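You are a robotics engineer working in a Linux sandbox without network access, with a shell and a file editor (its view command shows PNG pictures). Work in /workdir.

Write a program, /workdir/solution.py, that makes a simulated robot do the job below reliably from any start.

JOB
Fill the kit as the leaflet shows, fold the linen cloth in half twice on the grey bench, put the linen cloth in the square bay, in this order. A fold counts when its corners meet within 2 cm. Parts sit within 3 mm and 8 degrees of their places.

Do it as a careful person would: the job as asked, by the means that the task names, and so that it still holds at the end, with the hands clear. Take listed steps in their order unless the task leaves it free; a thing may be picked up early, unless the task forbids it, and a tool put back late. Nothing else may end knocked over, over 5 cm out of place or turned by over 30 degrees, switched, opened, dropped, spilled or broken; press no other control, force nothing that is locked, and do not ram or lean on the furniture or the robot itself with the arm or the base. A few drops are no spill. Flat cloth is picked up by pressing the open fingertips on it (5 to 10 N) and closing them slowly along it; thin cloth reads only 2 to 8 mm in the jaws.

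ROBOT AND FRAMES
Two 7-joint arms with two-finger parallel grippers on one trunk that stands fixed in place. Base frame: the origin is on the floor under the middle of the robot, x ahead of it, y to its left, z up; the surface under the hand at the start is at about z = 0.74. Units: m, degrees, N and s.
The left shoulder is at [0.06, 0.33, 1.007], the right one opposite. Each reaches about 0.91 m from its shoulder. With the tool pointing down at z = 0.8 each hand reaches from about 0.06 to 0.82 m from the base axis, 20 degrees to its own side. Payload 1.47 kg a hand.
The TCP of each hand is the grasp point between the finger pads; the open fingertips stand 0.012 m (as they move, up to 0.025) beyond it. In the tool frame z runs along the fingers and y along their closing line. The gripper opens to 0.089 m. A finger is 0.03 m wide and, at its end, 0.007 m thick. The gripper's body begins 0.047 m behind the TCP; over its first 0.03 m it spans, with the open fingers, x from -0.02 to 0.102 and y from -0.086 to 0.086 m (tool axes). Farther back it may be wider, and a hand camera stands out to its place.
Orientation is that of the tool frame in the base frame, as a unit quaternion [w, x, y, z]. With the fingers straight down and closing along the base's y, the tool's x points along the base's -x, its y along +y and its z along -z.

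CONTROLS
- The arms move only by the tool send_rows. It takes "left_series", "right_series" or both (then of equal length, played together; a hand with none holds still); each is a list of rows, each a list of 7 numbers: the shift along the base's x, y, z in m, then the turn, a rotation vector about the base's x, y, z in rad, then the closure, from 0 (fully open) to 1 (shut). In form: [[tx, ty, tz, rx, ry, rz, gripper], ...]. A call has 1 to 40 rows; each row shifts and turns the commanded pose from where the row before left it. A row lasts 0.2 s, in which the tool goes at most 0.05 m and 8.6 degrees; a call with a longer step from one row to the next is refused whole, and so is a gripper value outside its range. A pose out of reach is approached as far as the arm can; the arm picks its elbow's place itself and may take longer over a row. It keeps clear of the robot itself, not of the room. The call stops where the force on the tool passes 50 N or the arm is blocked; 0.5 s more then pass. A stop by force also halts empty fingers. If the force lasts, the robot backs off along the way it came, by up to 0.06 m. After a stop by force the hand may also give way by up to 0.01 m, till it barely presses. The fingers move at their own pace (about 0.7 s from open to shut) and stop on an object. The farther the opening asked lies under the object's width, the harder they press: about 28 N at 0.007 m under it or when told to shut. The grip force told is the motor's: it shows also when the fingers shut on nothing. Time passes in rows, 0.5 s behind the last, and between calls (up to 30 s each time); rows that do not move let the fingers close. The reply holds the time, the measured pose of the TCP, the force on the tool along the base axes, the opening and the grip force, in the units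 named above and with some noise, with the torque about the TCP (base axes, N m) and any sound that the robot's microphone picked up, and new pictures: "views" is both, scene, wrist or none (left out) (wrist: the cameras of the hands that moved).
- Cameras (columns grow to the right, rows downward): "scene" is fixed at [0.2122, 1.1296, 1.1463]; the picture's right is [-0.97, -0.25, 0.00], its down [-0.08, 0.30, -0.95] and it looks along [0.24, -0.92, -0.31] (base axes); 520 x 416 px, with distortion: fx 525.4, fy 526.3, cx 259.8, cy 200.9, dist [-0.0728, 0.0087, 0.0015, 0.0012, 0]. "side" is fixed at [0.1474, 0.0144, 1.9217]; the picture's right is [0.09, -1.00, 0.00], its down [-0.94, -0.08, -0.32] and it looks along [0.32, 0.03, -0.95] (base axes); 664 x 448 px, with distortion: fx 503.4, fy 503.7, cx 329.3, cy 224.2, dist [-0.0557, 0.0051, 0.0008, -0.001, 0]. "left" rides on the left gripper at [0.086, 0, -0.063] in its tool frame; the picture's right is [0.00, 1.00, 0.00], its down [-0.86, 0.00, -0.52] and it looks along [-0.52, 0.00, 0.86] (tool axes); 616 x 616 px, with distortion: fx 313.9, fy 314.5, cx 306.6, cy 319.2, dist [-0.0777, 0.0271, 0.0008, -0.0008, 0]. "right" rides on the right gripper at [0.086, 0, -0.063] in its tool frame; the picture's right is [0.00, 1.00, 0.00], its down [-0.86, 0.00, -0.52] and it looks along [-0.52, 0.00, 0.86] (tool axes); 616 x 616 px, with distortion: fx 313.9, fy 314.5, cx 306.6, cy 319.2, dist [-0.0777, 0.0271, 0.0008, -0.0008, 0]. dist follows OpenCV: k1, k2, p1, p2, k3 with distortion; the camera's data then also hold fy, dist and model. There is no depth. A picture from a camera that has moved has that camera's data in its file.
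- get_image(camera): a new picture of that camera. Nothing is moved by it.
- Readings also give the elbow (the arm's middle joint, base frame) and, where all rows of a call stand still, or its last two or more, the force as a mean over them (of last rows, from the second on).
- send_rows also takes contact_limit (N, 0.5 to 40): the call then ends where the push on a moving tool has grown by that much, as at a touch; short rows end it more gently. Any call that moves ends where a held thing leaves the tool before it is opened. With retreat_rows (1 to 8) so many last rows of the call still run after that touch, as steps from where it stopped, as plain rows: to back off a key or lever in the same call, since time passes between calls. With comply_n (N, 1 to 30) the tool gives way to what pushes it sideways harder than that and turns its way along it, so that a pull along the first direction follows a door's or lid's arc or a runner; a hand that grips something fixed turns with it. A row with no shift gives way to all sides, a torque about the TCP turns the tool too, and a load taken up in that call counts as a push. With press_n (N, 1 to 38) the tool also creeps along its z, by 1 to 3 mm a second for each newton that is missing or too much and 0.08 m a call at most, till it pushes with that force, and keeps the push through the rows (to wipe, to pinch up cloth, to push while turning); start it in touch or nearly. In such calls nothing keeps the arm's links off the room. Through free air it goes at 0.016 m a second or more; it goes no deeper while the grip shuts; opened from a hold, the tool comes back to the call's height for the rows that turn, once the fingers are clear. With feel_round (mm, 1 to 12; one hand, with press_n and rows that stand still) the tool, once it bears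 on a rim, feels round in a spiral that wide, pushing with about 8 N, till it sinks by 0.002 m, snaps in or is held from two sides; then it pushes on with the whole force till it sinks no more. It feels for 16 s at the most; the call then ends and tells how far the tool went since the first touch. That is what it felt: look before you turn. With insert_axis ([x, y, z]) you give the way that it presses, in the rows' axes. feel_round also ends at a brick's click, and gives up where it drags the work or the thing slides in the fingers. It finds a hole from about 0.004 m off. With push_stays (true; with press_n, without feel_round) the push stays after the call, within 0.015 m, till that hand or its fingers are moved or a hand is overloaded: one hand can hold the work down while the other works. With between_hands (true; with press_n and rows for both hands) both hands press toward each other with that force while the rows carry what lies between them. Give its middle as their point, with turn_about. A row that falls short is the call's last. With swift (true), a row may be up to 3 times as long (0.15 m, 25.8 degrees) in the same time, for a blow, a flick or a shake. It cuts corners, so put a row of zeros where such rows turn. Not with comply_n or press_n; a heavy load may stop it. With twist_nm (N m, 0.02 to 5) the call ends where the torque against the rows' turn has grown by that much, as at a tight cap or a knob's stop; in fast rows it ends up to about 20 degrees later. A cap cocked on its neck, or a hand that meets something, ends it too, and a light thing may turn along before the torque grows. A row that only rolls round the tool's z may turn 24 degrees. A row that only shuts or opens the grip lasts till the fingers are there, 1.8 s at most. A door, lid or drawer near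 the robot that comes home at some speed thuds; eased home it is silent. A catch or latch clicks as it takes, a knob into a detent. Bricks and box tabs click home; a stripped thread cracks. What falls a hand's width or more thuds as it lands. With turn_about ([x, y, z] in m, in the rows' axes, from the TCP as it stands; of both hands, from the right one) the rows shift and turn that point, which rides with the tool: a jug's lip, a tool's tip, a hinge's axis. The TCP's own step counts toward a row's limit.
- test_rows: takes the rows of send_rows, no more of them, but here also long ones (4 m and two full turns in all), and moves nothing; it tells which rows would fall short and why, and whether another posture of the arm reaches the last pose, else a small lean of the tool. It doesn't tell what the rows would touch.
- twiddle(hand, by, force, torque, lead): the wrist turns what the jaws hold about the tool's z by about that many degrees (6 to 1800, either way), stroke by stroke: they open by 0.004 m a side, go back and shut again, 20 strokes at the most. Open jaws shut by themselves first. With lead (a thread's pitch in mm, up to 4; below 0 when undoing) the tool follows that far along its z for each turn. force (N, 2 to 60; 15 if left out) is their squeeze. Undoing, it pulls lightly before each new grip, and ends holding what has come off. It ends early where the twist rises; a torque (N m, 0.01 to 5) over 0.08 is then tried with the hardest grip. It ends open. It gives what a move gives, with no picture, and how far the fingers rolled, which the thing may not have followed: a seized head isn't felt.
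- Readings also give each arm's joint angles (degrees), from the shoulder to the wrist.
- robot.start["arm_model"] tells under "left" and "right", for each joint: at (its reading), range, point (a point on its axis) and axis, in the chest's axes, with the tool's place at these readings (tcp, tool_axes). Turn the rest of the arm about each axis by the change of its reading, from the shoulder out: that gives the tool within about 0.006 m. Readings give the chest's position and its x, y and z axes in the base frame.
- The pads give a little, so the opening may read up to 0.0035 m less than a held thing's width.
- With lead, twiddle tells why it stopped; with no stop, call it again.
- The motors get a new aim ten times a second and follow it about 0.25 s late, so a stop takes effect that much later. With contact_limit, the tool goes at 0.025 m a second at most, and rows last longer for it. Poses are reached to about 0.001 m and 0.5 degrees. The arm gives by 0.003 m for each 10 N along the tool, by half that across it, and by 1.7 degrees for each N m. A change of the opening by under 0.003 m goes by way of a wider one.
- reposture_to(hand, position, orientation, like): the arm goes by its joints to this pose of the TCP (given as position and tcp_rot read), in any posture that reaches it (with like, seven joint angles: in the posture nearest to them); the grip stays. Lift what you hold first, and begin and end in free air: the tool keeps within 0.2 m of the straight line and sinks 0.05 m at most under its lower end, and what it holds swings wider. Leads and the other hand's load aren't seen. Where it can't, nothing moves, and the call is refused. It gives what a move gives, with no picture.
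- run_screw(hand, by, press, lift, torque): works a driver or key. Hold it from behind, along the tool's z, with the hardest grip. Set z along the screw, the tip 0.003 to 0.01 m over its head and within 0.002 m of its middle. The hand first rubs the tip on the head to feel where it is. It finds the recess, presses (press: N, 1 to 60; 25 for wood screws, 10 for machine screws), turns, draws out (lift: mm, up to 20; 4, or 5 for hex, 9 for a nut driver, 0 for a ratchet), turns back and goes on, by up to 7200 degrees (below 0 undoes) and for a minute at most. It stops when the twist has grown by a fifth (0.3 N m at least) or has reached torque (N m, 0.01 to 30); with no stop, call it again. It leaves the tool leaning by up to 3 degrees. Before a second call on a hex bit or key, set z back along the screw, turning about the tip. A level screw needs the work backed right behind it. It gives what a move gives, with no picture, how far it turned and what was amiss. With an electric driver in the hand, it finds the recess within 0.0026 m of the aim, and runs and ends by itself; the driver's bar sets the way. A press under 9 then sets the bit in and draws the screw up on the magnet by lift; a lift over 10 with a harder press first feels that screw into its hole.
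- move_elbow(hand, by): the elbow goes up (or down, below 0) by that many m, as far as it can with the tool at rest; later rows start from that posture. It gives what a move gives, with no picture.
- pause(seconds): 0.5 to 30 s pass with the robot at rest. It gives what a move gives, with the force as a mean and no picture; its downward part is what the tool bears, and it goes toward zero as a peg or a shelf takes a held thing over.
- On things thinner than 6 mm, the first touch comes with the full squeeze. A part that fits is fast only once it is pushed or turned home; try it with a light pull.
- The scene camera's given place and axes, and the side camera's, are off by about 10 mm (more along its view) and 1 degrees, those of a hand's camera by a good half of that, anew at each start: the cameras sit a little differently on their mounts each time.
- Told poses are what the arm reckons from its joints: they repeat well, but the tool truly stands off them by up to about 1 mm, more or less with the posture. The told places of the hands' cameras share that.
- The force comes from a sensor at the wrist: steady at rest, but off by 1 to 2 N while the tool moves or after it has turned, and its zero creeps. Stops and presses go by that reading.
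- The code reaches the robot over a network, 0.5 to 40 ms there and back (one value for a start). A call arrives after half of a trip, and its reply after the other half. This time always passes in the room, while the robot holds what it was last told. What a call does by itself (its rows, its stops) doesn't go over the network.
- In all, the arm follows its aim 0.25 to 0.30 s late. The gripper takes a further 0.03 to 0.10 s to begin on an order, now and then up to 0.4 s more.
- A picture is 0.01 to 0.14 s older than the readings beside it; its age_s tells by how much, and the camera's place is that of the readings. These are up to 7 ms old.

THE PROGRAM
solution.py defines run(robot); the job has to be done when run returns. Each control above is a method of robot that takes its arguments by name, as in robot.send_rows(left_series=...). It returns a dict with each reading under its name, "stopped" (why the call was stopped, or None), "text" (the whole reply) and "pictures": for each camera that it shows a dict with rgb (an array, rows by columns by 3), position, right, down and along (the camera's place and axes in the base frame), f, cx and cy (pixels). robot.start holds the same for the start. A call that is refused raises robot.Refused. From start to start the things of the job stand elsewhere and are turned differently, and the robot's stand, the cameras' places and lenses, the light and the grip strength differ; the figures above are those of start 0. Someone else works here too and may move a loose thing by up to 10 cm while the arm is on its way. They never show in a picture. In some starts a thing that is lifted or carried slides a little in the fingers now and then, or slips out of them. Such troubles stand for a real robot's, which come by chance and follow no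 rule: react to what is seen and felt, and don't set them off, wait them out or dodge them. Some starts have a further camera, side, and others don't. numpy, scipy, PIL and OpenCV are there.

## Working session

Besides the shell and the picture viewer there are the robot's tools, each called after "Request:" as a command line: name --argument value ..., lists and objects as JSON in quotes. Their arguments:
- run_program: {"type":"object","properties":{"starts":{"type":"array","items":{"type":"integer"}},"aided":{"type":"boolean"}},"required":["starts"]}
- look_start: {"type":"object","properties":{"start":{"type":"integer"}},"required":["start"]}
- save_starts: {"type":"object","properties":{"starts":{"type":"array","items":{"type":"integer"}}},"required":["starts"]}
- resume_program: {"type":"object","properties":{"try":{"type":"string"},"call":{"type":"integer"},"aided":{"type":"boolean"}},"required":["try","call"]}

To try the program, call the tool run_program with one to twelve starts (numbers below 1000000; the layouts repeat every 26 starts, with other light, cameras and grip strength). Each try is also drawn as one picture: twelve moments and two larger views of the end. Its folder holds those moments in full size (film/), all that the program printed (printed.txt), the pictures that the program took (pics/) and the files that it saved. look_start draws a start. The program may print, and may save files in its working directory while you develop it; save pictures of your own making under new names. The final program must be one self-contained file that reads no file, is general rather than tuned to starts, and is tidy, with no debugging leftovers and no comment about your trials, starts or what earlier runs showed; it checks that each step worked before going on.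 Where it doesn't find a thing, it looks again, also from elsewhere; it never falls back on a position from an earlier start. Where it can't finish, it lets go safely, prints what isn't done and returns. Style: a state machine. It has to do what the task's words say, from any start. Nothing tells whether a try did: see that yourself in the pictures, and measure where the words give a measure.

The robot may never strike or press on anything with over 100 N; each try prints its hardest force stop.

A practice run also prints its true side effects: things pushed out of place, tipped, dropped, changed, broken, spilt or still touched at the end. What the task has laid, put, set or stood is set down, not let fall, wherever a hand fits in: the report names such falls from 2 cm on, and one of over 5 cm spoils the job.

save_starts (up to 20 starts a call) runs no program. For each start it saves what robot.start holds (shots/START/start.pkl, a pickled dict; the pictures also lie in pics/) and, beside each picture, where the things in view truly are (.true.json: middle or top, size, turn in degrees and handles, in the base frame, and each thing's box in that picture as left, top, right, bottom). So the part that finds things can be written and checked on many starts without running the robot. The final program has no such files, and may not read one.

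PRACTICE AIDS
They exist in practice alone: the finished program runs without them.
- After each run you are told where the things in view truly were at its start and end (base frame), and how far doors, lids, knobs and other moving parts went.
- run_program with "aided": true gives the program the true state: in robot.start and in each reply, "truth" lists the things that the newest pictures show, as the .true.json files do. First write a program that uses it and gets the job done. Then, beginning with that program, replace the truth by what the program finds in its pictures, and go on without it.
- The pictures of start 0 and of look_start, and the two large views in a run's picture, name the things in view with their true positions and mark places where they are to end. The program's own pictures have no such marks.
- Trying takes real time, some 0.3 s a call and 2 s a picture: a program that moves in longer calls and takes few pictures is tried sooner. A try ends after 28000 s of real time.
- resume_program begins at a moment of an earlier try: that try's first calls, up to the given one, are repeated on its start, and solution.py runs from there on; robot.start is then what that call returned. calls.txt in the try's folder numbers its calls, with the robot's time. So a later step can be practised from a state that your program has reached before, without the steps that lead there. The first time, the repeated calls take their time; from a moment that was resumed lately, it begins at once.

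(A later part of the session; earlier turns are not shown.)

```bash
cd /workdir; for f in dev/devlib.py dev/k2.py dev/g0.py dev/h0.py dev/cl1.py dev/g6.py dev/j0.py dev/j2.py dev/k3.py; do echo "### $f"; cat $f; done; cat mk.sh rs show cshow py; cat /tmp/t.py
```

```text
### dev/devlib.py
# ---- development helpers ----
import pickle, time
np.set_printoptions(precision=4, suppress=True, linewidth=200)
TRUTH = {}
_note = Rig.note
def _note2(self, reply):
    for t in reply.get('truth') or []: TRUTH[t['name']] = t
    o = [l for l in reply['text'].split('\n') if not l.startswith(('left_', 'right_', 'chest', 't:', 'taken')) and 'joints allow' not in l and 'as much as was asked' not in l and 'stops so far' not in l and 'it sank and' not in l]
    if o: print('  !', reply.get('t'), o)
    return _note(self, reply)
Rig.note = _note2
LOG = []
_vinit = View.__init__
def _vinit2(self, picture, hand):
    _vinit(self, picture, hand)
    st = hand.rig.state
    if getattr(hand.rig, 'logging', True):
        pic = {k: v for k, v in picture.items() if k != 'rgb'}
        pic['png'] = cv2.imencode('.png', self.rgb)[1]
        LOG.append(dict(pic=pic, side=hand.side, tag=TAG[0], err=hand.mount_error.copy(), truth={t['name']: t for t in st.get('truth') or []},
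                        state={k: v for k, v in st.items() if k not in ('pictures', 'truth', 'text')}))
View.__init__ = _vinit2
TAG = ['']
def dump():
    pickle.dump(LOG, open('log.pkl', 'wb'))
def devrig(robot):
    rig = Rig(robot); rig.note(robot.start); return rig
def tr(name): return np.array(TRUTH[name]['centre'])
def own(tag=None, rig=None):
    c = TRUTH['linen cloth']
    if tag: print(tag, c['own_corners'], c['lies_open'], c['top_z'])
    return np.array(c['own_corners'])
def joints(h): print('  J', h.side, h.rig.state['t'], h.reading('joint angles'), 'elbow', h.reading('elbow'), 'err', np.round(h.measured()[0] - h.position, 4))
import builtins
_lines=[]
def print(*a,**k):
    import io; b=io.StringIO(); builtins.print(*a,file=b,**k); _lines.append(b.getvalue())
    open('dev.txt','w').write(''.join(_lines))
### dev/k2.py

def truepl(p):
    t=TRUTH[p.name]; return np.array(t['centre']),t['tilt']
def grip_seen(grip,view):
    c,t=truepl(grip.part); tg=(c-view.tool_position)@view.tool_frame
    print('   inhand true-prior',(tg-grip.middle)*1000,t,'open',round(view.opening*1000,1)); LOG[-1]['grip']=(grip.part.name,grip.middle,grip.axis); return grip
_ps=pocket_shift
def pocket_shift(*a):
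    s=_ps(*a); print('   shift',s*1000); return s
_cs=Filler.check_seat
def check_seat(self,part,views):
    r=_cs(self,part,views)
    if len(views)!=2:
        seat=self.seat(part); seen=refine(replace(seat,part=part.sunk),views,*((np.eye(3), np.eye(3)) if len(views) > 1 else (np.eye(3)[:2], [])))
        print('   seat',part.name[:4],r,round(seen.score,2),(seen.middle-seat.middle)*1000,round(seen.tilt),'true',(tr(part.name)-seat.middle)*1000,TRUTH[part.name]['tilt'])
    return r
Filler.check_seat=check_seat
def spy(job):
    for st in State:
        n=st.name.lower()
        if hasattr(job,n):
            def wrapf(f,n):
                def g():
                    TAG[0]=n+' '+(job.part.name if job.part else '')
                    if n not in('next_part','put_part'): print(round(job.rig.state['t']),TAG[0])
                    r=f()
                    if n in('search_parts',): print('   ',' '.join(f'{k.name[:4]} {p.score:.2f}/{p.tilt:.0f}/{norm(p.middle-tr(k.name))*1000:.0f}' for k,p in job.filler.scene.placements.items() if k.name in TRUTH and k not in job.filler.seated))
                    if n=='inspect_part': p=job.filler.scene.placements[job.part]; print('   ',round(p.score,2),(p.middle-tr(job.part.name))*1000,round(p.tilt),TRUTH[job.part.name]['tilt'])
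                    if n=='find_kit': print('   kit',(job.kit.middle-tr('class kit')[:2])*1000,job.kit.yaw,job.rig.left.mount_error*1000)
                    return r
                return g
            setattr(job,n,wrapf(getattr(job,n),n))
def run(robot):
    np.set_printoptions(precision=1)
    job=Job(robot); job.rig.note(robot.start); spy(job)
    try: job.run()
    except Exception:
        import traceback; print(traceback.format_exc())
    finally: dump()
### dev/g0.py
def rcal(rig):
    hand=rig.right; TAG[0]='rcal'
    hand.travel(Way(vec(0.45,0.05,LOOK_Z),tool_frame(-150,15)))
    views=[hand.look()]
    score,kit,_=match_pockets(views[0],LEAFLET,(0.45,0.1),0.3); print('score',score,kit)
    for y,yaw in ((0.09,-50),(0.09,-130),(0.09,-210)):
        hand.move(hand.within_reach(viewpoint(kit.at(0.0,y,RIM_Z),0.25,yaw,25.0))); views.append(hand.look())
    kit,hand.mount_error=calibrate(views,kit.at(0.0,0.09,0.0)); hand.colour_cast=colour_cast(views,kit)
    print('kit',(kit.middle-tr('class kit')[:2])*1000,kit.yaw,hand.mount_error*1000,hand.colour_cast)
    return kit
def short(tag):
    C=own(); c=TRUTH['linen cloth']; print(tag,c['lies_open'],c['top_z'],'z',(C[:,2]*1000-741).round().astype(int).tolist(),' '.join(f'{i}{j}:{norm(C[i]-C[j])*1000:.0f}' for i in range(4) for j in range(i+1,4))); return C
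def _hanging(self,pinches):
    t=TAG[0]; TAG[0]='hang'
    for p in pinches: p.hand.look()
    C=short('  hang')
    for p in pinches: i=norm(C-p.nip).argmin(); print('   ',p.hand.side,i,((C[i]-p.nip)@p.hand.frame*1000).round(),p.hand.opening*1000,p.hand.reading('gripper_force'))
    TAG[0]=t
Folder.hanging=_hanging
_take=Folder.take
def _take2(self,p):
    _take(self,p); print('  take',p.hand.side,round(self.rig.state['t']),((p.nip-p.point)*1000).round(1),round(p.hand.opening*1000,1),p.hand.reading('gripper_force'),p.hand.force[2])
Folder.take=_take2
def flook(F,tag,**k):
    TAG[0]=tag; cl=F.look(**k); C=short(tag)
    f=lambda k:f"{'S' if k.striped else 'p'}{k.score:.2f}/{(k.tip[2]-BENCH_Z)*1000:.0f}/c{norm(C-k.tip).argmin()}:{norm(C-k.tip).min()*1000:.0f}"
    print('   area',round(cl.map.area/CLOTH_SIDE**2,3),[f(k) for k in cl.corners[:5]]); return cl
def setup(robot):
    rig=crig(robot); kit=rcal(rig); F=Folder(rig,Scene(rig,kit)); print('CAL',repr((kit.middle.round(5).tolist(),round(float(kit.yaw),3),rig.right.mount_error.round(5).tolist())))
    return rig,F
def guarded(f):
    def run(robot):
        try: f(robot)
        except Trouble as e: print('TROUBLE',e)
        except Exception:
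            import traceback; print(traceback.format_exc()[-900:])
        finally: dump()
    return run
def resumed(robot):
    rig=crig(robot); m,y,e=CAL; rig.right.mount_error=vec(e); F=Folder(rig,Scene(rig,Kit(vec(m),y))); F.last_seen=own().mean(0)*(1,1,0)+BENCH_Z*UP
    for h in (rig.left,rig.right):
        if h.opening<0.012: h.closure=closure_for(HOLD_OPENING)
    return rig,F
def peek(rig,tag):
    TAG[0]=tag; rig.right.look(); return short(tag)
### dev/h0.py
def pplan(p,kit):
    d=lambda s:tuple(s.attitude.tolist()); c=p.course
    return 'none' if c is None else f"cost {p.cost:.1f} back {bearing(c.back):.0f} n{len(c.path)} end {kit.from_base(c.path[-2])[:2].round(2)} {[(d(a),d(b)) for a,b in zip(p.takes,p.carries)]}"
def _take3(self,p,st):
    _take(self,p,st); h=p.hand; print('  take',h.side,round(self.rig.state['t']),((h.position+nip_offset(h.frame)-p.point)*1000).round(1),round(h.opening*1000,1),h.reading('gripper_force'))
Folder.take=_take3
_lay=Folder.lay
def _lay2(self,p): print('  plan',pplan(p,self.kit)); _lay(self,p)
Folder.lay=_lay2
def flook(F,tag,corners=False,**k):
    TAG[0]=tag; cl=F.look(**k); C=short(tag); b=cl.map.box(F.back)
    f=lambda k:f"{'S' if k.striped else 'p'}{k.score:.2f}/{(k.tip[2]-BENCH_Z)*1000:.0f}/c{norm(C-k.tip).argmin()}:{norm(C-k.tip).min()*1000:.0f}"
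    print('   area',round(cl.map.area/CLOTH_SIDE**2,3),f'box {b.depth*1000:.0f}x{b.width*1000:.0f}',[round(cl.map.gap(b.at(i,j))*1000) for i in (1,-1) for j in (1,-1)],[f(k) for k in cl.corners[:4]] if corners else ''); return cl
def setup(robot):
    rig=crig(robot); kit=rcal(rig); F=Folder(rig,Scene(rig,kit)); print('CAL',repr((kit.middle.round(5).tolist(),round(float(kit.yaw),3),rig.right.mount_error.round(5).tolist())))
    return rig,F
def sideview(rig,p,tag,yaw=None,d=0.3):
    TAG[0]=tag; L=rig.left
    if not hasattr(rig,'sv'):
        w=L.within_reach(viewpoint(vec(p),d,yaw or -230,62)); L.travel(w); rig.sv=1
    L.look()
def truebox(F):
    C=own(); m=np.array(TRUTH['linen cloth']['centre']); F.back=unit((C.mean(0)-m)*(1,1,0)); F.last_seen=m*(1,1,0)+BENCH_Z*UP
### dev/cl1.py

def crig(robot):
    if 'arm_model' not in robot.start: robot.start['arm_model']=ARM_MODEL
    rig=devrig(robot); np.set_printoptions(precision=3); return rig
def tipway(p,frame,closure=None,**k): return Way(vec(p)-TIP_BEYOND_TCP*frame[:,2],frame,closure,**k)
def tip(h): return h.position+TIP_BEYOND_TCP*h.frame[:,2]
def above(p,frame,opening,h,z=BENCH_Z):
    """lowest corner of the fingertip over p"""
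    low=0.015*frame[:,0]*(-np.sign(frame[2,0]) if abs(frame[2,0])>0.1 else 0)
    return Way(vec(p[:2],z+h)-low-tip_beyond(opening)*frame[:,2],frame,closure_for(opening))
def squeeze(h,n=7,rows=10):
    h.move(Way(rows=3),Way(closure=1.0,rows=rows),press_n=n,insert_axis=[0,0,-1])
    print('  pinch',h.side,round(h.rig.state['t']),'tip',tip(h),'open',round(h.opening*1000,1),h.force)
def gaps(tag):
    C=own(); c=TRUTH['linen cloth']; print(tag,C.round(3).tolist(),c['lies_open'],c['top_z'],'gaps',[f'{i}{j}:{norm(C[i]-C[j])*1000:.0f}' for i in range(4) for j in range(i+1,4)]); return C
def toplook(rig,c,d=0.30,tag=''):
    TAG[0]=tag; w=viewpoint(vec(c[:2],BENCH_Z),d,-180,18); w.closure=0; rig.right.move(Way(vec(rig.right.position[:2],max(rig.right.position[2],0.85))),w); return rig.right.look()
### dev/g6.py
@guarded
def run(robot):
    rig,F=setup(robot); cl=flook(F,'start',True)
    rig.left.travel(Way(vec(0.36, 0.2, LOOK_Z), tool_frame(-200.0)))
    a,b=sorted([k for k in cl.corners if k.striped][:2],key=lambda k:norm(k.tip-rig.left.shoulder))
    F.lay(F.plan_opening(a,b,(0,0))); cl=flook(F,'laid',True)
    F.lay(F.plan_first_fold(cl)); cl=flook(F,'fold1',distance=0.27)
    F.lay(F.plan_second_fold(cl)); cl=flook(F,'fold2',distance=0.22)
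### dev/j0.py
def diag(tag):
    C=own(); print(tag,'02 %.0f 13 %.0f'%(norm(C[0]-C[2])*1000,norm(C[1]-C[3])*1000),'sides',[round(norm(C[i]-C[(i+1)%4])*1000) for i in range(4)],'z',(C[:,2]*1000-741).round().tolist(),C[:,:2].round(3).tolist())
@guarded
def run(robot):
    rig,F=resumed(robot); L,R=rig.left,rig.right; F.back=heading(180); cl=flook(F,'laid'); diag('before'); C=own()
    a,b=sorted([C[1],C[3]],key=lambda p:norm(p-L.shoulder)); d=unit((a-b)*(1,1,0))
    ends={}
    for h,p,s in ((R,b,-1),(L,a,1)):
        p=vec((p-s*0.05*d)[:2],BENCH_Z); pin=Pinch(h,p,bearing(d)+90,0.004,0,60.0)
        st=min(F.stances(pin,(p,p+HOVER*UP,p+s*0.02*d),pin.ridge,[np.eye(3)]*3),key=lambda s:s.cost+abs(s.attitude[2])/10); print(st.attitude)
        F.approach(pin,st); h.move(st.way(0,0.004,step=0.015)); ends[h]=s*d
    rig.together({h:[Way(rows=8),Way(h.position+0.02*e,step=0.003),Way(rows=3)] for h,e in ends.items()},press_n=6,insert_axis=[0,0,-1])
    TAG[0]='mid'; R.look(); diag('pulled'); print(L.force,R.force)
    rig.together({h:[Way(h.position+0.08*UP,step=0.02)] for h in ends}); F.withdraw_left()
    cl=flook(F,'laid2'); diag('after')
    F.lay(F.plan_first_fold(cl)); cl=flook(F,'fold1',distance=0.27); box=cl.map.box(F.back); along('fold1',box.across,box.middle)
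### dev/j2.py
def nway(p,fr0,back,tilt,**k):
    f=turn(np.cross(back,UP),tilt)@fr0; return Way(vec(p)-nip_offset(f),f,**k)
def grab(F,M,ridge,op,snap_,sweep=np.zeros(3),force=10,tilt=0.0,back=None):
    R=F.rig.right; fr0=min([tool_frame(ridge+s) for s in (0,180)],key=lambda f:abs(R.roll(M,f))); fr=fr0 if not tilt else turn(np.cross(back,UP),tilt)@fr0
    pos=lambda p,h,o=0.0: p+h*UP-nip_offset(fr)+(TIP_BEYOND_TCP-tip_beyond(o))*fr[:,2]*(o>0)
    A=M+sweep
    R.move(Way(vec(R.position[:2],max(R.position[2],0.83))),Way(pos(A,0.07),fr,closure_for(op)),Way(pos(A,0.007,op),step=0.015))
    R.move(Way(rows=8),Way(R.position-sweep*(1-snap_/op),closure=closure_for(max(snap_,HOLD_OPENING)),rows=int((op-snap_)/0.003)),Way(rows=2),Way(closure=1.0),Way(rows=3),press_n=force,insert_axis=[0,0,-1])
    print('  grab',round(R.opening*1000,1),'z',round((R.position+nip_offset(fr))[2]*1000-740,1)); TAG[0]='mid'; R.look(); short('  held'); return fr0
def drag(F,fr0,back,end,pts,tilt,z):
    R=F.rig.right; W=lambda d,h,t,**k: nway(vec(end[:2],z)+d*back+h*UP,fr0,back,t,**k)
    for i,(d,h,t) in enumerate(pts):
        R.move(W(d,h,t,step=0.015),Way(rows=3 if i==0 else 1))
        if i==0: R.look(); short('  hang')
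    w=W(0,0.013,tilt,step=0.01); R.move(w); R.look(); short(f'  down {R.opening*1000:.1f}')
    R.move(Way(closure=closure_for(0.02),rows=4),Way(rows=2),Way(w.position-0.06*w.frame[:,2],step=0.008),Way(w.position-0.06*w.frame[:,2]+0.05*UP))
def fold2y(F,cl,op=0.088,sn=0.03,shift=0.0):
    R=F.rig.right; box=cl.map.box(F.back); along('flat',box.across,box.middle)
    fr0=grab(F,box.middle+shift*box.back,bearing(box.back),op,sn); R.move(Way(R.position+0.08*UP,step=0.015))
    back=-heading(F.kit.yaw+90); fr0=min([tool_frame(F.kit.yaw+s) for s in (0,180)],key=lambda f:norm(to_rotvec(f@fr0.T)))
    end=F.kit.at(0,-0.30,BENCH_Z); L=0.10; run=0.21
    drag(F,fr0,back,end,[(run+0.02,L+0.07,35),(run,L+0.02,35),(run*0.75,L*0.8,35),(run*0.5,L*0.57,35),(run*0.25,L*0.33,35)],35,BENCH_Z)
    F.back=back; F.last_seen=end+0.03*back; return final(F)
def stow(F,cl,op=0.045,gap=0.008,tilt=0.0,side=0.0):
    R=F.rig.right; box=cl.map.box(F.back); E=box.at(-1,side); N=E+(op-gap)*box.back
    fr0=grab(F,N,bearing(box.across),op,0.0,-op/2*box.back,8,tilt,box.back)
    back=-heading(F.kit.yaw+90); fr0=min([tool_frame(F.kit.yaw+s) for s in (0,180)],key=lambda f:norm(to_rotvec(f@fr0.T)))
    end=F.kit.at(0,-0.045,FLOOR_Z); D=(N-end)@back
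    drag(F,fr0,back,end,[(D-0.04,0.06,30),(D-0.10,0.075,30),(0.10,0.07,30),(0.03,0.035,30)],30,FLOOR_Z)
    TAG[0]='bay'; F.last_seen=F.kit.at(0,-0.083,FLOOR_Z)
    for yaw in (-110,-180,-250): R.move(R.within_reach(viewpoint(F.last_seen,0.25,yaw,15,12))); R.look()
    short('bay'); print(F.kit.from_base(own()).round(3).tolist(),F.kit.from_base(np.array(TRUTH['linen cloth']['corners'])).round(3).tolist())
def tbox():
    C=own(); m=np.array(TRUTH['linen cloth']['centre']); u=unit((C[2]+C[3]-C[0]-C[1])*(1,1,0)); b=np.cross(UP,u); b*=np.sign(b@(C.mean(0)-m))
    return Box(vec((C.mean(0)-0.065*b)[:2],BENCH_Z),b,0.14,0.28)
def hangtest(F,op,sn,force,shift=0.0,**k):
    R=F.rig.right; box=tbox(); C=own(); u=unit(C[2]-C[1]); print('test',op,sn,force,shift,k,'c0-c1 %.0f c3-c2 %.0f'%((C[1]-C[0])@u*1000,(C[3]-C[2])@u*1000))
    fr=grab(F,box.middle+shift*box.back,bearing(box.back),op,sn,force=force,**k)
    R.move(Way(R.position+0.08*UP,step=0.015),Way(R.position+0.17*UP,step=0.02),Way(rows=4)); R.look(); C=own(); n=R.position+nip_offset(fr)
    print('  hang',((n-C)[:,2]*1000).round(),'depth',((C-n)@box.back*1000).round(),'side',((C-n)@u*1000).round(),round(R.opening*1000,1))
### dev/k3.py
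def packet(F):
    F.back=-heading(F.kit.yaw+90); F.last_seen=np.array(TRUTH['linen cloth']['centre'])*(1,1,0)+BENCH_Z*UP
    return flook(F,'fold2',distance=0.22)
def kc(F,tag): print('  ',tag,(F.kit.from_base(own())*1000-(0,0,740)).round().astype(int).tolist())
def stow2(F,cl,op=0.05,gap=0.006,tilt=5.0,side=0.0,force=8,sn=0.0,endy=-0.045):
    R=F.rig.right; box=cl.map.box(F.back); E=box.at(-1,side); N=E+(op-gap)*box.back; kc(F,'start'); print('stow',op,gap,tilt,side,force,sn)
    fr0=grab(F,N,bearing(box.across),op,sn,-op/2*box.back,force,tilt,box.back); kc(F,'held')
    if R.opening<0.001: return
    back=-heading(F.kit.yaw+90); fr0=min([tool_frame(F.kit.yaw+s) for s in (0,180)],key=lambda f:norm(to_rotvec(f@fr0.T)))
    end=F.kit.at(0,endy,FLOOR_Z); D=(N-end)@back
    drag(F,fr0,back,end,[(D-0.04,0.06,30),(D-0.10,0.075,30),(0.10,0.07,30),(0.03,0.035,30)],30,FLOOR_Z)
    TAG[0]='bay'; F.last_seen=F.kit.at(0,-0.083,FLOOR_Z)
    for yaw in (-110,-180,-250): R.move(R.within_reach(viewpoint(F.last_seen,0.25,yaw,15,12))); R.look()
    short('bay'); kc(F,'bay'); print(F.kit.from_base(np.array(TRUTH['linen cloth']['corners'])).round(3).tolist())
def tpacket(F):
    F.back=-heading(F.kit.yaw+90); return Box(vec(np.array(TRUTH['linen cloth']['centre'])[:2],BENCH_Z),F.back,0.145,0.142)
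def baylook(F):
    R=F.rig.right; TAG[0]='mid'; R.move(R.within_reach(viewpoint(F.kit.at(0,-0.083,FLOOR_Z),0.2,-180,15,0))); R.look()
    short('bay'); kc(F,'bay'); print((F.kit.from_base(np.array(TRUTH['linen cloth']['corners']))*1000-(0,0,740)).round().astype(int).tolist())
def stow3(F,box,b,ridge,op,sn,force=9,high=0.13,tilt=0):
    """pleat pinch at share b of depth; ridge 0 = along back"""
    R=F.rig.right; M=box.at(b,0); print('stow3',b,ridge,op,sn,force,high); TAG[0]='mid'; kc(F,'start')
    fr=grab(F,M,bearing(box.back)+ridge,op,sn,force=force); kc(F,'held')
    if R.opening<0.001: return
    end=F.kit.at(0,-0.083,FLOOR_Z)+M-box.middle
    W=lambda p,**k: Way(p-nip_offset(fr),fr,**k)
    if b==0:
        R.move(W(M+high*UP,step=0.015),Way(rows=2)); R.look(); short('  hang')
        R.move(W(vec(end[:2],BENCH_Z+high),step=0.02),Way(rows=4),W(end+0.012*UP,step=0.01)); R.look(); short('  down')
    else:
        D=(M-end)@box.back
        R.move(W(M-0.04*box.back+high*UP,step=0.012)); R.look(); short('  hang')
        R.move(W(vec(end[:2],BENCH_Z+high+0.015)+0.1*box.back,step=0.015),W(end+0.03*box.back+0.035*UP,step=0.015),W(end+0.012*UP,step=0.01)); R.look(); short('  down')
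    R.move(Way(closure=closure_for(op+0.005),rows=int(op/0.004)),press_n=2,insert_axis=[0,0,-1])
    R.move(Way(R.position+0.08*UP,step=0.02)); baylook(F)
def stow4(F,box,ridge,op,sn,force=9,high=0.10,press=5,extra=0.0):
    R=F.rig.right; M=box.middle; print('stow4',ridge,op,sn,force,high); TAG[0]='mid'; kc(F,'start')
    fr=grab(F,M,bearing(box.back)+ridge,op,sn,force=force); kc(F,'held')
    end=F.kit.at(0,-0.083,FLOOR_Z)
    W=lambda p,**k: Way(p-nip_offset(fr),fr,**k)
    R.move(W(M+high*UP,step=0.015),W(vec(end[:2],BENCH_Z+high),step=0.02),Way(rows=4),W(end+0.006*UP,step=0.008)); R.look(); short('  down'); kc(F,'down')
    R.move(Way(rows=8),Way(closure=closure_for(0.014)),Way(closure=closure_for(op+extra),rows=int(op/0.004)),press_n=press,insert_axis=[0,0,-1]); R.look(); short('  open'); print(R.position+nip_offset(fr)-end,R.opening)
    R.move(Way(R.position+0.08*UP,step=0.02)); baylook(F)
def pinpush(F,E,back,op,gap=0.005,dz=0.0036,force=8,stop=0.010,per=0.003):
    R=F.rig.right; fr0=min([tool_frame(bearing(back)+s) for s in (90,-90)],key=lambda f:abs(R.roll(E,f))); P=E+(op-gap)*back
    def W(o,h=0.0,**k):
        t=np.degrees(np.arcsin(dz/(o+0.007))); f=turn(np.cross(back,UP),t)@fr0; y=f[:,1]*np.sign(f[:,1]@back)
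        return Way(P+(dz+h)*UP-o/2*y-tip_beyond(o)*f[:,2],f,closure_for(o),**k)
    R.move(Way(vec(R.position[:2],max(R.position[2],0.83))),W(op,0.06),W(op,0.003,step=0.015))
    R.move(Way(rows=8),*[W(o,0.003) for o in np.arange(op-per,stop,-per)],Way(closure=1.0),Way(rows=3),press_n=force,insert_axis=[0,0,-1])
    print('  pinpush',round(R.opening*1000,1),'z',round((R.position+nip_offset(R.frame))[2]*1000-740,1)); TAG[0]='mid'; R.look(); short('  held'); kc(F,'held'); return fr0,P
def stow5(F,box,op,side=0.0,endy=-0.035,**k):
    R=F.rig.right; kc(F,'start'); print('stow5',op,side,k); E=box.at(-1,side)
    fr0,N=pinpush(F,E,box.back,op,**k)
    if R.opening<0.001: return
    back=-heading(F.kit.yaw+90); end=F.kit.at(0,endy,FLOOR_Z)+side*box.width/2*box.across; D=(N-end)@back
    drag(F,fr0,back,end,[(D-0.04,0.06,30),(D-0.10,0.075,30),(0.10,0.07,30),(0.03,0.035,30)],30,FLOOR_Z); baylook(F)
def stow6(F,box,op,endy=-0.03,L=0.125,**k):
    R=F.rig.right; kc(F,'start'); C0=own(); print('stow6',op,k); E=box.at(-1,0)
    fr0,N=pinpush(F,E,box.back,op,**k); rel(F,C0,'held')
    if R.opening<0.001: return
    back=-heading(F.kit.yaw+90); fr0=min([tool_frame(F.kit.yaw+s) for s in (0,180)],key=lambda f:norm(to_rotvec(f@fr0.T)))
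    R.move(nway(N+0.03*back+0.07*UP,fr0,back,10,step=0.012),nway(N+0.06*back+0.17*UP,fr0,back,10,step=0.015))
    end=F.kit.at(0,endy,FLOOR_Z)
    drag(F,fr0,back,end,[(0.165,0.155,25),(0.165,L,25),(0.12,L-0.01,30),(0.07,0.08,30),(0.03,0.04,30)],30,FLOOR_Z); baylook(F); rel(F,C0,'end')
def rel(F,C0,tag):
    d=F.kit.from_base(own())-F.kit.from_base(C0); print('   rel',tag,((d-d.mean(0))[:,1]*1000).round(),((d-d.mean(0))[:,0]*1000).round())
def baylook(F):
    R=F.rig.right; TAG[0]='mid'; R.move(Way(vec(F.kit.at(0,-0.083,0)[:2],0.89),closure=0.0)); R.look()
    short('bay'); kc(F,'bay'); print((F.kit.from_base(np.array(TRUTH['linen cloth']['corners']))*1000-(0,0,740)).round().astype(int).tolist())
def stow4(F,box,ridge,op,sn,force=9,high=0.13,press=5,extra=0.0,b=0.0):
    R=F.rig.right; M=box.at(b,0); print('stow4',ridge,op,sn,force,high,b); TAG[0]='mid'; kc(F,'start'); C0=own()
    fr=grab(F,M,bearing(box.back)+ridge,op,sn,force=force); rel(F,C0,'held')
    end=F.kit.at(0,-0.083,FLOOR_Z)+M-box.middle
    W=lambda p,**k: Way(p-nip_offset(fr),fr,**k)
    R.move(W(M+high*UP,step=0.015),W(vec(end[:2],BENCH_Z+high),step=0.02),Way(rows=4)); R.look(); short(f'  hang {R.opening*1000:.1f}')
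    R.move(W(end+0.006*UP,step=0.008)); R.look(); short('  down'); rel(F,C0,'down')
    R.move(Way(rows=8),Way(closure=closure_for(0.014)),Way(closure=closure_for(op+extra),rows=int(op/0.003)),press_n=press,insert_axis=[0,0,-1]); R.look(); short('  open')
    R.move(Way(R.position+0.08*UP,step=0.02)); baylook(F); rel(F,C0,'end')
def breathe(F,back,op=0.035):
    R=F.rig.right; R.closure=1.0; p,f=R.position-0.005*UP,R.frame; y=f[:,1]*np.sign(f[:,1]@back); C0=own(); kc(F,'start')
    R.move(Way(p),Way(p+op/2*y,closure=closure_for(op),rows=6),Way(rows=5)); TAG[0]='mid'; R.look(); short('  free')
    R.move(Way(p,closure=closure_for(0.006),rows=6),Way(closure=1.0),Way(rows=2)); R.look(); short(f'  again {R.opening*1000:.1f}'); return C0
def stowA(F,endy=-0.045):
    R=F.rig.right; back=-heading(F.kit.yaw+90); C0=breathe(F,back); N=R.position+nip_offset(R.frame)
    fr0=turn(np.cross(back,UP),-35)@R.frame; end=F.kit.at(0,endy,FLOOR_Z); D=(N-end)@back
    drag(F,fr0,back,end,[(D-0.04,0.04,30),(D-0.10,0.065,30),(0.10,0.06,30),(0.03,0.035,30)],30,FLOOR_Z); baylook(F); rel(F,C0,'end')
def stowB(F,endx=-0.04,L=0.10):
    R=F.rig.right; back=-heading(F.kit.yaw+90); C0=breathe(F,back); N=R.position+nip_offset(R.frame)
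    fr0=turn(np.cross(back,UP),-35)@R.frame
    R.move(nway(N+0.02*back+0.06*UP,fr0,back,20,step=0.012),nway(N+0.06*back+0.19*UP,fr0,back,0,step=0.015))
    fr0=turn(UP,90)@fr0; back=heading(F.kit.yaw); end=F.kit.at(endx,-0.083,FLOOR_Z)
    drag(F,fr0,back,end,[(0.175,L+0.07,20),(0.175,L+0.02,25),(0.13,L,30),(0.08,0.07,35),(0.035,0.04,35)],35,FLOOR_Z); baylook(F)
#!/bin/bash
cd /workdir; cat src/*.py dev/devlib.py "$@" > solution.py; python3 -m py_compile solution.py && date
#!/bin/bash
# rs run script : build for a resume
cd /workdir; grep CAL runs/$1/dev.txt | sed 's/CAL /CAL=/' > /tmp/cal.py; ./mk.sh dev/arm.py dev/cl1.py dev/g0.py dev/h0.py /tmp/cal.py $2
#!/bin/bash
# show [run] : dev.txt and a sheet of all logged views
cd /workdir; r=${1:-$(ls runs | tail -1)}; cut -c1-260 runs/$r/dev.txt
cat > /tmp/show.py <<F
from off import *
V=views('$r'); V=V[${2:-0}:]; ims=[]
for v in V:
    im=v.rgb.copy(); cv2.putText(im,v.tag+' '+v.hand.side,(5,25),0,0.9,(255,255,0),2); ims.append(im)
save('a',ims,${3:-4},${4:-390})
F
rm -f v/a.png; ./py /tmp/show.py
#!/bin/bash
# cshow runprefix tags cols : dev.txt and top views
cd /workdir; cat > /tmp/cshow.py <<F
from off import *
ims=[]
for r in sorted(glob.glob('runs/$1*'),key=lambda r:(r[:8],int(r.split('start')[1]))):
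    r=r[5:]; print('==',r); print(''.join(l[:${W:-200}].rstrip()+'\n' for l in open(f'runs/{r}/dev.txt') if not l.startswith(('score','kit','CAL'))),end='')
    for t in '$2'.split(','):
        V=views(r,[t])
        if not V: continue
        if t=="mid": 
            for v in V: ims.append(cv2.resize(v.rgb,(400,400),interpolation=cv2.INTER_AREA))
            continue
        for i in range(0,len(V),3):
            v=V[i+1]; c=np.array(v.truth['linen cloth']['own_corners']); c=np.array(v.truth['linen cloth']['centre'])
            im=top(v,c,${H:-0.2},${H:-0.2}/200); cv2.putText(im,r.split('start')[1]+' '+t,(5,20),0,0.6,(255,255,0),2); ims.append(im)
if ims: save('a',ims,${3:-4})
F
rm -f v/a.png; ./py /tmp/cshow.py
#!/bin/bash
cd /workdir; PYTHONPATH=$PYTHONPATH:/workdir python3 "$@"
from off import *
import json
S=pickle.load(open('shots/0/start.pkl','rb')); rig=FakeRig(S); R=rig.right
for s in range(26):
    T={}
    for f in glob.glob(f'shots/{s}/pics/*.true.json'):
        d=json.load(open(f)); d=d if isinstance(d,list) else d.get('things',d)
        for t in d: T[t['name']]=t
    K=np.array(T['class kit']['centre']); kit=Kit(K[:2],0.0)
    def m(p,back,t):
        f=turn(np.cross(back,UP),t)@tool_frame(bearing(back)+90); return R.reach_margin(p-nip_offset(f),f)
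    c=np.array(T['linen cloth']['centre']) if 'linen cloth' in T else K
    print(s,K[:2],T['class kit']['yaw'],'A %.3f'%m(kit.at(0,-0.052,0.772),heading(-90),25),'B %.3f %.3f'%(m(kit.at(0.135,-0.083,0.9),heading(0),25),m(kit.at(-0.04,-0.083,0.77),heading(0),35)),(c-K)[:2].round(2))
def quad(m,box):
    lines=[]
    for out,half,side,span in ((box.back,box.depth,box.across,box.width),(box.across,box.width,box.back,box.depth),(-box.back,box.depth,box.across,box.width),(-box.across,box.width,box.back,box.depth)):
        u,v=((m.outline-box.middle)@np.array([side,out]).T).T
        k=(abs(u)<0.36*span)&(v>half/2-0.04)
        r=least_squares(lambda p:(p[0]+p[1]*u[k]-v[k])*1000,[half/2,0],loss='soft_l1').x
        lines.append((out-r[1]*side,r[0]))
    return np.array([box.middle+vec(np.linalg.solve([a[0][:2],b[0][:2]],[a[1],b[1]]),0) for a,b in zip(lines,lines[1:]+lines[:1])])
for run,tag in [('032_start0','laid'),('032_start1','laid'),('032_start2','laid'),('032_start5','laid'),('050_start0','laid'),('050_start0','laid2')]:
    V=views(run,[tag]); kit=kit_of('032_'+run[4:]); cl=Cloth(V,kit); C=np.array(V[-1].truth['linen cloth']['own_corners'])
    Q=quad(cl.map,cl.map.box(heading(0))); Q=Q[[norm(Q-c).argmin() for c in C]]
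    sk=lambda C:(norm(C[0]-C[2])-norm(C[1]-C[3]))/2**.5*1000
    print(run,tag,'%.1f true %.1f'%(sk(Q),sk(C)),(norm(Q-C)*1000).round(),'gap',[round(cl.map.gap(q)*1000) for q in Q],'sides',(norm(Q-np.roll(Q,1,0))*1000).round())
```

```bash
cd /workdir; cat src/e_parts.py; cat off.py; ls runs | tail -40 | tr '\n' ' '; cat runs/074_start0/dev.txt; cat runs/074_start0/printed.txt | tail
```

```text
# --------------------------------------------------------------------------
# Finding the parts
# --------------------------------------------------------------------------

STILL_THERE_SCORE = 0.4
SEEN_SCORE = 0.52
SURE_SCORE = 0.65
SIDE, END, DISC = range(3)


@dataclass
class Placement:
    """A part with the middle and the direction of its axis."""
    part: Part
    middle: np.ndarray
    axis: np.ndarray
    score: float = 0.0

    @property
    def tilt(self):
        return angle_between(self.axis, UP)

    def at_height(self, height):
        return self.middle + (height - self.part.shape.height / 2) * self.axis

    def core(self):
        return self.at_height(np.linspace(0.2, 0.8, 5)[:, None] * self.part.shape.height)

    def skin(self):
        return skin(self.part.shape, self.middle, self.axis)


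def likeness(tone, hue):
    """How well tones fit a hue, from 0 to 1."""
    brightness, colour = tone[..., 0], tone[..., 1:]
    if hue == "black":
        return ramp(brightness, -0.6, -1.05) * ramp(norm(colour - (0.2, -0.3)), 0.75, 0.45)
    if hue == "white":
        return ramp(brightness, -0.6, -0.1) * ramp(norm(colour), 0.45, 0.25)
    if hue == "pale":
        return ramp(brightness, -1.2, -0.7) * ramp(norm(colour), 0.9, 0.5)
    along = colour @ unit(hue)
    across = abs(colour @ unit((-hue[1], hue[0])))
    return ramp(along / norm(hue), 0.2, 0.5) * ramp(across - 0.12 * along * (1.0 + np.minimum(along, 1.5)), 0.16, 0.0)


def crosswise(axes):
    first = unit(np.cross(axes, [0.37, 0.84, 0.4]))
    return first, np.cross(axes, first)


def skin(shape, middles, axes):
    """Points all over the surface of a part."""
    rings = np.array([(height, radius) for low, wide, high, narrow, _ in shape.bands for height, radius in
                      np.linspace((low, wide), (high, narrow), 2 + int((high - low) / 8))]) / 1000.0
    first, second = crosswise(axes)
    local = (circle(16)[:, None] * rings[:, 1, None] + UP * (rings[:, 0, None] - shape.height / 2)).reshape(-1, 3)
    return middles[..., None, :] + local @ np.stack([first, second, axes], -2)


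@lru_cache(maxsize=None)
def outline_pattern(shape):
    """For each point of a part's outline: kind, height, radius, angle, its band's middle height, finish."""
    rows = []
    for low, wide, high, narrow, finish in shape.bands:
        count = max(2, int((high - low) / 4))
        for share, angle in itertools.product((np.arange(count) + 0.5) / count, (-90, 90)):
            rows.append((SIDE, low + share * (high - low), wide + share * (narrow - wide), angle, (low + high) / 2, finish))
        for height, radius in ((low, wide), (high, narrow)):
            rows += [(END, height, radius, angle, (low + high) / 2, finish)
                     for angle in np.linspace(-90, 90, 2 + int(radius / 1.6))[1:-1]]
    for height, radius, finish in shape.discs:
        rows += [(DISC, height, radius, angle, height, finish) for angle in np.arange(0, 360, 240 / radius)]
    kind, height, radius, angle, band, finish = np.array(rows).T
    half = shape.height / 2
    return kind, height / 1000 - half, radius / 1000, np.radians(angle), band / 1000 - half, finish


@lru_cache(maxsize=None)
def edge_table(shape):
    """Which points of the outline are edges, for sines of the viewing elevation from -1 to 1."""
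    kind, height, radius, angle, band, finish = (column[:, None] for column in outline_pattern(shape))
    rings = np.vstack([np.linspace((low, wide, (low + high) / 2, look), (high, narrow, (low + high) / 2, look), 30)
                       for low, wide, high, narrow, look in shape.bands])
    ring_height, ring_band = rings[:, [0, 2]].T / 1000.0 - shape.height / 2
    ring_radius, table = rings[:, 1] / 1000.0, []
    for up in np.linspace(-1.0, 1.0, 41):
        toward = np.where(kind == END, -np.sign(height - band) * np.sign(up), 1.0) * np.cos(angle) * radius
        along = ((height - ring_height) * np.sqrt(1.0 - up * up) - toward * up) / (ring_radius * abs(up) + 0.001)
        inside = (np.hypot(radius * np.sin(angle) / ring_radius, along) < 0.97) & (abs(ring_band - band) > 1e-6)
        covered = inside & ((rings[:, 3] == finish) | ((ring_band - band) * up > 0.0))
        table.append(np.where(kind[:, 0] == DISC, up > 0.2, ~covered.any(1)))
    return np.array(table)


def outline(shape, middles, axes, view):
    """Points of a part's outline in a view, one-pixel steps out of it, and which of them may show."""
    kind, height, radius, angle, band, _ = outline_pattern(shape)
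    sight = (view.place - middles)[..., None, :]
    toward, axes = unit(sight), axes[..., None, :]
    from_above = np.sum(toward * axes, -1)
    front = unit(toward - from_above[..., None] * axes + 1e-9)
    flip = np.where(kind == END, -np.sign(height - band) * np.sign(from_above), 1.0)
    radial = (flip * np.cos(angle))[..., None] * front + np.sin(angle)[:, None] * np.cross(axes, front)
    points = middles[..., None, :] + height[:, None] * axes + radius[:, None] * radial
    tangent = np.where((kind == SIDE)[:, None], axes, np.cross(axes, radial))
    outward = unit(np.cross(tangent, view.place - points))
    spread = (height - band)[:, None] * axes + radius[:, None] * radial
    outward *= (np.sign(np.sum(outward * spread, -1)) * norm(view.place - points) / view.focal[0])[..., None]
    shown = edge_table(shape)[np.round(20 * from_above[..., 0] + 20).astype(int)] & (view.sample(view.clear, points) > 0.99)
    return points, outward, shown


def edge_fit(part, inside, outside):
    """How well the tones on both sides fit the outline's points, which run along the last but one axis."""
    finish = outline_pattern(part.shape)[5]
    own, pale = likeness(inside, part.hue), likeness(inside, "pale")
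    fits = np.select([finish == OWN, finish == PALE], [own, 0.8 * pale], np.maximum(own, 0.6 * pale))
    return fits * np.tanh(norm(inside - outside) / 0.2)


def pose_scores(part, middles, axes, views, slack):
    """Share of the outline that the pictures bear out within slack pixels, for many poses at once."""
    found, expected = 0.0, 0.25 * edge_table(part.shape).sum(1).mean()
    for view in views:
        points, outward, shown = outline(part.shape, middles, axes, view)
        margin = unit(outward) * np.maximum(slack * norm(outward), 0.0008 * slack)[..., None]
        fits = edge_fit(part, view.sample(view.tones, points - margin), view.sample(view.tones, points + margin))
        found, expected = found + np.sum(fits * shown, -1), expected + np.sum(shown, -1)
    return found / expected


def edge_offsets(placement, view, reach):
    """The outline's points, their unit normals, the distance of the edge along each, and weights."""
    points, outward, shown = outline(placement.part.shape, placement.middle, placement.axis, view)
    steps = np.arange(-reach - 1.5, reach + 1.51, 0.5)
    pixels = view.project(points + steps[:, None, None] * outward)
    tone, colour = sample(view.tones, pixels), sample(view.smooth, pixels)
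    slope = norm(colour[4:-2] - colour[2:-4])
    fits = edge_fit(placement.part, tone[:-6], tone[6:])
    merit = fits * np.sqrt(slope) * np.exp(-0.5 * (steps[3:-3, None] / reach) ** 2)
    best, index = merit.argmax(0), np.arange(len(points))
    near = slope * (abs(np.arange(len(slope))[:, None] - best) <= 2)
    near = np.clip(near - 0.7 * near.max(0), 0.0, None) + 1e-9
    offsets = steps[3:-3] @ near / near.sum(0)
    return points, unit(outward), offsets * norm(outward), fits[best, index] * shown / norm(outward)


def refine(placement, views, shifts=np.eye(3), turns=np.eye(3), reaches=(5, 4, 3, 2, 2)):
    """Draw a placement onto the edges in the views, moving it only by the given shifts and turns."""
    placement = Placement(placement.part, placement.middle.copy(), placement.axis.copy())
    shifts, turns = np.reshape(shifts, (-1, 3)), np.reshape(turns, (-1, 3))
    for reach in reaches:
        points, normals, offsets, weights = map(np.concatenate, zip(*(edge_offsets(placement, v, reach) for v in views)))
        effect = np.hstack([normals @ shifts.T, np.cross(points - placement.middle, normals) @ turns.T / 0.02])
        step, trust = np.zeros(effect.shape[1]), weights
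        for _ in range(4):
            step = np.linalg.solve((effect.T * trust) @ effect + 300.0 * np.eye(len(step)), (effect.T * trust) @ offsets)
            trust = weights / (1.0 + ((offsets - effect @ step) / (0.0002 * reach)) ** 2)
        placement.middle += step[:len(shifts)] @ shifts
        placement.axis = from_rotvec(step[len(shifts):] @ turns / 0.02) @ placement.axis
    placement.score = float(pose_scores(placement.part, placement.middle, placement.axis, views, 1.5))
    return placement


def at_rest(shape, middles, axes, kit):
    """The same middles at the heights at which the parts touch what is under them."""
    points = skin(shape, middles, axes)
    return middles + UP * np.max(kit.surface(points) - points[..., 2], -1)[..., None]


def coloured_spots(part, views, grid):
    """The places of a grid at which the views best agree on a patch of the part's colour."""
    found, looks = 0.0, 0.0
    for view in views:
        size = 0.3 * part.shape.radius * view.focal[0] / (view.place[2] - RIM_Z)
        stands_out = ramp(norm(blur(view.tones, size) - cv2.blur(view.tones, (int(14 * size),) * 2)), 0.0, 0.4)
        evidence = np.dstack([blur(likeness(view.tones, part.hue) * view.clear, size) * stands_out, view.clear])
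        seen = view.sample(evidence.astype(np.float32), grid)
        found, looks = found + np.sqrt(seen[..., 0]), looks + seen[..., 1]
    merit = found / (looks + 0.7)
    peaks = (merit == ndimage.maximum_filter(merit, (9, 9, 99))) & (merit > max(0.15, 0.4 * merit.max()))
    return grid[peaks][np.argsort(-merit[peaks])]


def find_part(part, views, kit, around, radius, others):
    """The best placement of a part near a place and clear of the others: standing, leaning, lying, or None."""
    def possible(fit):
        return kit.may_hold_parts(fit.middle, on_kit) and all(
            norm(other.core()[:, None] - fit.core()).min() > 0.016 for other in others)

    shape, steps = part.shape, np.arange(-radius, radius + 1e-6, 0.004)
    ground = level_grid(around[0] + steps, around[1] + steps, 0.0)
    ground[..., 2] = kit.surface(ground)
    on_kit = kit.surface(around, 0.06) > BOARD_Z
    ground[~kit.may_hold_parts(ground, on_kit), 2] = 9.0
    grid = ground[:, :, None] + np.arange(0.012, shape.spot / 1000.0 + 0.013, 0.006)[:, None] * UP
    shifts = level_grid(*[np.arange(-0.006, 0.0061, 0.003)] * 2, 0.0).reshape(-1, 1, 3)
    spots, fits = coloured_spots(part, views, grid), []
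    for count, families in ((25, [UP[None]]), (8, [0.47 * circle(8) + 0.883 * UP, circle(24)])):
        guesses = []
        for spot, axes in itertools.product(spots[:count], families):
            axes = np.broadcast_to(axes, (len(shifts), *axes.shape))
            middles = at_rest(shape, spot + shifts + (shape.height / 2 - shape.spot / 1000.0) * axes, axes, kit)
            scores = pose_scores(part, middles, axes, views, 2.5)
            best = np.unravel_index(scores.argmax(), scores.shape)
            guesses.append(Placement(part, middles[best], axes[best], scores[best]))
        guesses = sorted(filter(possible, guesses), key=lambda guess: -guess.score)[:3]
        fits += filter(possible, (settled(guess, views, kit) for guess in guesses))
        best = max(fits, key=lambda fit: fit.score, default=None)
        if best and best.score > SEEN_SCORE:
            spots = [best.at_height(shape.spot / 1000.0), *spots[:0 if best.score > SURE_SCORE else None]]
    return right_way_round(best, views) if best and best.score > SEEN_SCORE else None


def right_way_round(placement, views):
    """The beaker's outline does not tell its ends apart, but the open one is dark inside."""
    if placement.part.shape.discs != BEAKER.discs:
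        return placement
    ring, votes = circle(16)[:, :2] @ np.array(crosswise(placement.axis)), 0.0
    for view in views:
        side = np.sign((view.place - placement.middle) @ placement.axis)
        end = placement.middle + side * placement.axis * BEAKER.height / 2
        rim, inside = (np.median(view.sample(view.tones, end + share * BEAKER.radius * ring)[:, 0]) for share in (0.9, 0.45))
        votes += side * (rim - inside - 0.25) * ramp(abs(unit(view.place - end) @ placement.axis), 0.2, 0.6)
    return replace(placement, axis=-placement.axis) if votes < 0.0 else placement


def settled(guess, views, kit):
    """Refine a guess; a part that is nearly upright stands flat on what is under it."""
    fit = refine(guess, views)
    if fit.tilt < 12.0:
        foot = vec(fit.middle[:2], kit.surface(fit.middle))
        upright = Placement(fit.part, foot + UP * fit.part.shape.height / 2, UP)
        return refine(upright, views, np.eye(3)[:2], [], (3, 2, 2))
    fit.score -= 20.0 * max(0.0, abs(at_rest(fit.part.shape, fit.middle, fit.axis, kit)[2] - fit.middle[2]) - 0.004)
    if fit.tilt < 70.0 and np.ptp(kit.surface(fit.skin(), 0.002)) == 0.0:
        fit.score -= 0.15
    return fit


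# offline helpers: load library and logged views
import pickle,glob,cv2,numpy as np,types,sys
src=''.join(open(f).read() for f in sorted(glob.glob('/workdir/src/*.py')))
open('/tmp/libcat.py','w').write(src)
sys.path.insert(0,'/tmp'); sys.dont_write_bytecode=True
from libcat import *
np.set_printoptions(precision=4,suppress=True,linewidth=200)
class FakeRig(Rig):
    def __init__(s,state):
        s.state=state; s.left,s.right=Hand(s,'left'),Hand(s,'right')
def views(path,tags=None,side=None):
    if not path.endswith('.pkl'): path=f'/workdir/runs/{path}/log.pkl'
    out=[]
    for l in pickle.load(open(path,'rb')):
        if tags and l['tag'] not in tags: continue
        if side and l['side']!=side: continue
        rig=FakeRig(l['state']); h=getattr(rig,l['side']); h.mount_error=l['err']
        pic=dict(l['pic']); pic['rgb']=cv2.imdecode(pic['png'],1)
        v=View(pic,h); v.truth=l['truth']; v.tag=l['tag']; v.rig=rig; out.append(v)
    return out
def save(name,ims,cols=3,w=None):
    ims=[np.ascontiguousarray(i) for i in ims]
    if w: ims=[cv2.resize(i,(w,int(i.shape[0]*w/i.shape[1])),interpolation=cv2.INTER_AREA if w<i.shape[1] else cv2.INTER_CUBIC) for i in ims]
    H=max(i.shape[0] for i in ims); W=max(i.shape[1] for i in ims)
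    ims=[np.pad(i if i.ndim==3 else np.dstack([i]*3),((0,H-i.shape[0]),(0,W-i.shape[1]),(0,0))) for i in ims]
    while len(ims)%cols: ims.append(ims[0]*0)
    cv2.imwrite(f'/workdir/v/{name}.png',np.vstack([np.hstack(ims[i:i+cols]) for i in range(0,len(ims),cols)])[:,:,::-1])
import os
def calibrated(run,tags=None):
    """left views of a survey run with calibration applied"""
    f=f'/workdir/runs/{run}/cal.pkl'
    V=views(run,side='left')
    if os.path.exists(f): mid,yaw,err=pickle.load(open(f,'rb')); kit=Kit(mid,yaw)
    else:
        W=[v for v in V if v.tag in('over','lkit')]; K=np.array(W[1].truth['class kit']['centre'])
        kit,err=calibrate(W,K+[0,0.09,0]); pickle.dump((kit.middle,kit.yaw,err),open(f,'wb'))
    T={}
    for v in V: v.calibrate(err); T.update(v.truth)
    cast=colour_cast([v for v in V if v.tag=='lkit'],kit)
    for v in V: v.hand.colour_cast=cast
    return [v for v in V if not tags or v.tag in tags],kit,T

def draw(v,pls,scale=1,im=None):
    if im is None: im=cv2.resize(v.rgb,None,fx=scale,fy=scale,interpolation=cv2.INTER_CUBIC)
    for p in pls:
        if p is None: continue
        pts,_,sh=outline(p.part.shape,p.middle,p.axis,v)
        for q in v.project(pts[sh]): cv2.circle(im,tuple(((q+0.5)*scale-0.5).round().astype(int)),1 if scale>1 else 0,(0,255,0),-1)
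    return im

def logged(run):
    """views of a Job run with calibration and cast as the program had them, and the kit"""
    V=views(run); K=None
    W=[v for v in V if v.tag.startswith('find_kit') and v.hand.side=='left']
    f=f'/workdir/runs/{run}/cal.pkl'
    if os.path.exists(f): mid,yaw,err=pickle.load(open(f,'rb')); kit=Kit(mid,yaw)
    else:
        kit,err=calibrate(W[-5:],np.array(W[-1].truth['class kit']['centre'])+[0,0.09,0]); pickle.dump((kit.middle,kit.yaw,err),open(f,'wb'))
    for v in W: v.calibrate(err)
    cast=colour_cast(W[-5:],kit); T={}
    for v in V:
        if v.hand.side=='left': v.hand.colour_cast=cast
        T.update(v.truth); v.all=dict(T)
    return V,kit
def P(n): return [q for q in LEAFLET if q.name.startswith(n)][0]
def closeup(v,pl,half=0.06,size=480,dots=True):
    c=v.project(pl.middle); r=half*v.focal[0]/((pl.middle-v.place)@v.axes[:,2]); k=size/(2*r)
    M=np.array([[k,0,size/2-k*c[0]],[0,k,size/2-k*c[1]]]); im=cv2.warpAffine(v.rgb,M,(size,size),flags=cv2.INTER_CUBIC)
    if dots:
        pts,out,sh=outline(pl.part.shape,pl.middle,pl.axis,v)
        f=edge_fit(pl.part,*(v.sample(v.tones,pts+w*out) for w in(-1.5,1.5)))
        for q,ff in zip(v.project(pts[sh]),f[sh]): cv2.circle(im,tuple((M@[*q,1]).round().astype(int)),2,(int(255*(1-ff)),int(255*ff),0),-1)
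    return im

def top(v,c,half=0.16,cell=0.001,z=0.741,marks=True):
    s=-np.arange(-half,half,cell); g=level_grid(c[0]+s,c[1]+s,z); im=v.sample(v.rgb,g).copy()
    if marks and 'linen cloth' in v.truth:
        for i,q in enumerate(v.truth['linen cloth']['own_corners']):
            r=v.on_level(v.project(np.array(q)),z); p=(int(round((c[1]+half-r[1])/cell)),int(round((c[0]+half-r[0])/cell)))
            cv2.circle(im,p,2,(255,0,0),-1); cv2.putText(im,str(i),(p[0]+5,p[1]),0,0.45,(255,255,0),1)
    return im

def kit_of(run):
    for v in views(run):
        if 'class kit' in v.truth: return Kit(np.array(v.truth['class kit']['centre'][:2]),0.0)
def drawmap(cl,v,half=0.16,cell=0.0008,text='',least=0.15):
    m=cl.map; c=m.middle; im=top(v,c,half,cell); f=lambda r:(int(round((c[1]+half-r[1])/cell)),int(round((c[0]+half-r[0])/cell)))
    for q in m.outline[::3]: cv2.circle(im,f(q),0,(0,255,0),-1)
    for k in cl.corners:
        if k.score>least:
            col=(0,255,255) if k.striped else (255,0,255)
            for e in k.edges: cv2.line(im,f(k.tip),f(k.tip+0.015*e),col,1)
            cv2.putText(im,f'{k.score*100:.0f}/{(k.tip[2]-BENCH_Z)*1000:.0f}',f(k.tip-0.014*k.inward+[-0.004,0.02,0]),0,0.45,col,1)
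    cv2.putText(im,text,(5,20),0,0.6,(255,255,0),2)
    return im
def pplan(p,kit):
    d=lambda s:tuple(s.attitude.tolist())
    c=p.course
    return 'none' if c is None else f"cost {p.cost:.1f} back {bearing(c.back):.0f} n{len(c.path)} c{c.cost:.1f} end {kit.from_base(c.path[-2])[:2].round(2)} {[(d(a),d(b)) for a,b in zip(p.takes,p.carries)]}"
035_start0 036_start0 037_start0 038_start0 039_start0 040_start0 041_start0 042_start0 043_start0 044_start0 045_start0 046_start0 047_start0 048_start0 049_start0 050_start0 051_start0 052_start0 053_start0 054_start0 055_start0 056_start0 057_start0 058_start0 059_start0 060_start0 061_start0 062_start0 063_start0 064_start0 065_start0 066_start0 067_start0 068_start0 069_start0 070_start0 071_start0 072_start0 073_start0 074_start0    start [[-67, -401, 9], [-66, -400, 10], [-70, -393, 1], [-59, -412, 1]]
  free 0.25 0.776 z [7, 8, 0, 0] 01:2 02:12 03:15 12:12 13:15 23:22
  again 4.0 0.25 0.776 z [8, 9, 0, 0] 01:3 02:12 03:16 12:12 13:17 23:22
  hang 0.08 0.964 z [83, 90, 87, 76] 01:9 02:25 03:10 12:31 13:19 23:23
  down 2.7 0.24 0.802 z [26, 27, 17, 17] 01:5 02:15 03:12 12:13 13:16 23:20
bay 0.26 0.779 z [26, 27, 17, 17] 01:5 02:15 03:12 12:13 13:16 23:20
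   bay [[59, -149, 27], [54, -149, 28], [49, -155, 18], [66, -144, 18]]
[[-76, -30, 30], [-81, -153, 30], [66, -144, 18], [55, -19, 35]]
```

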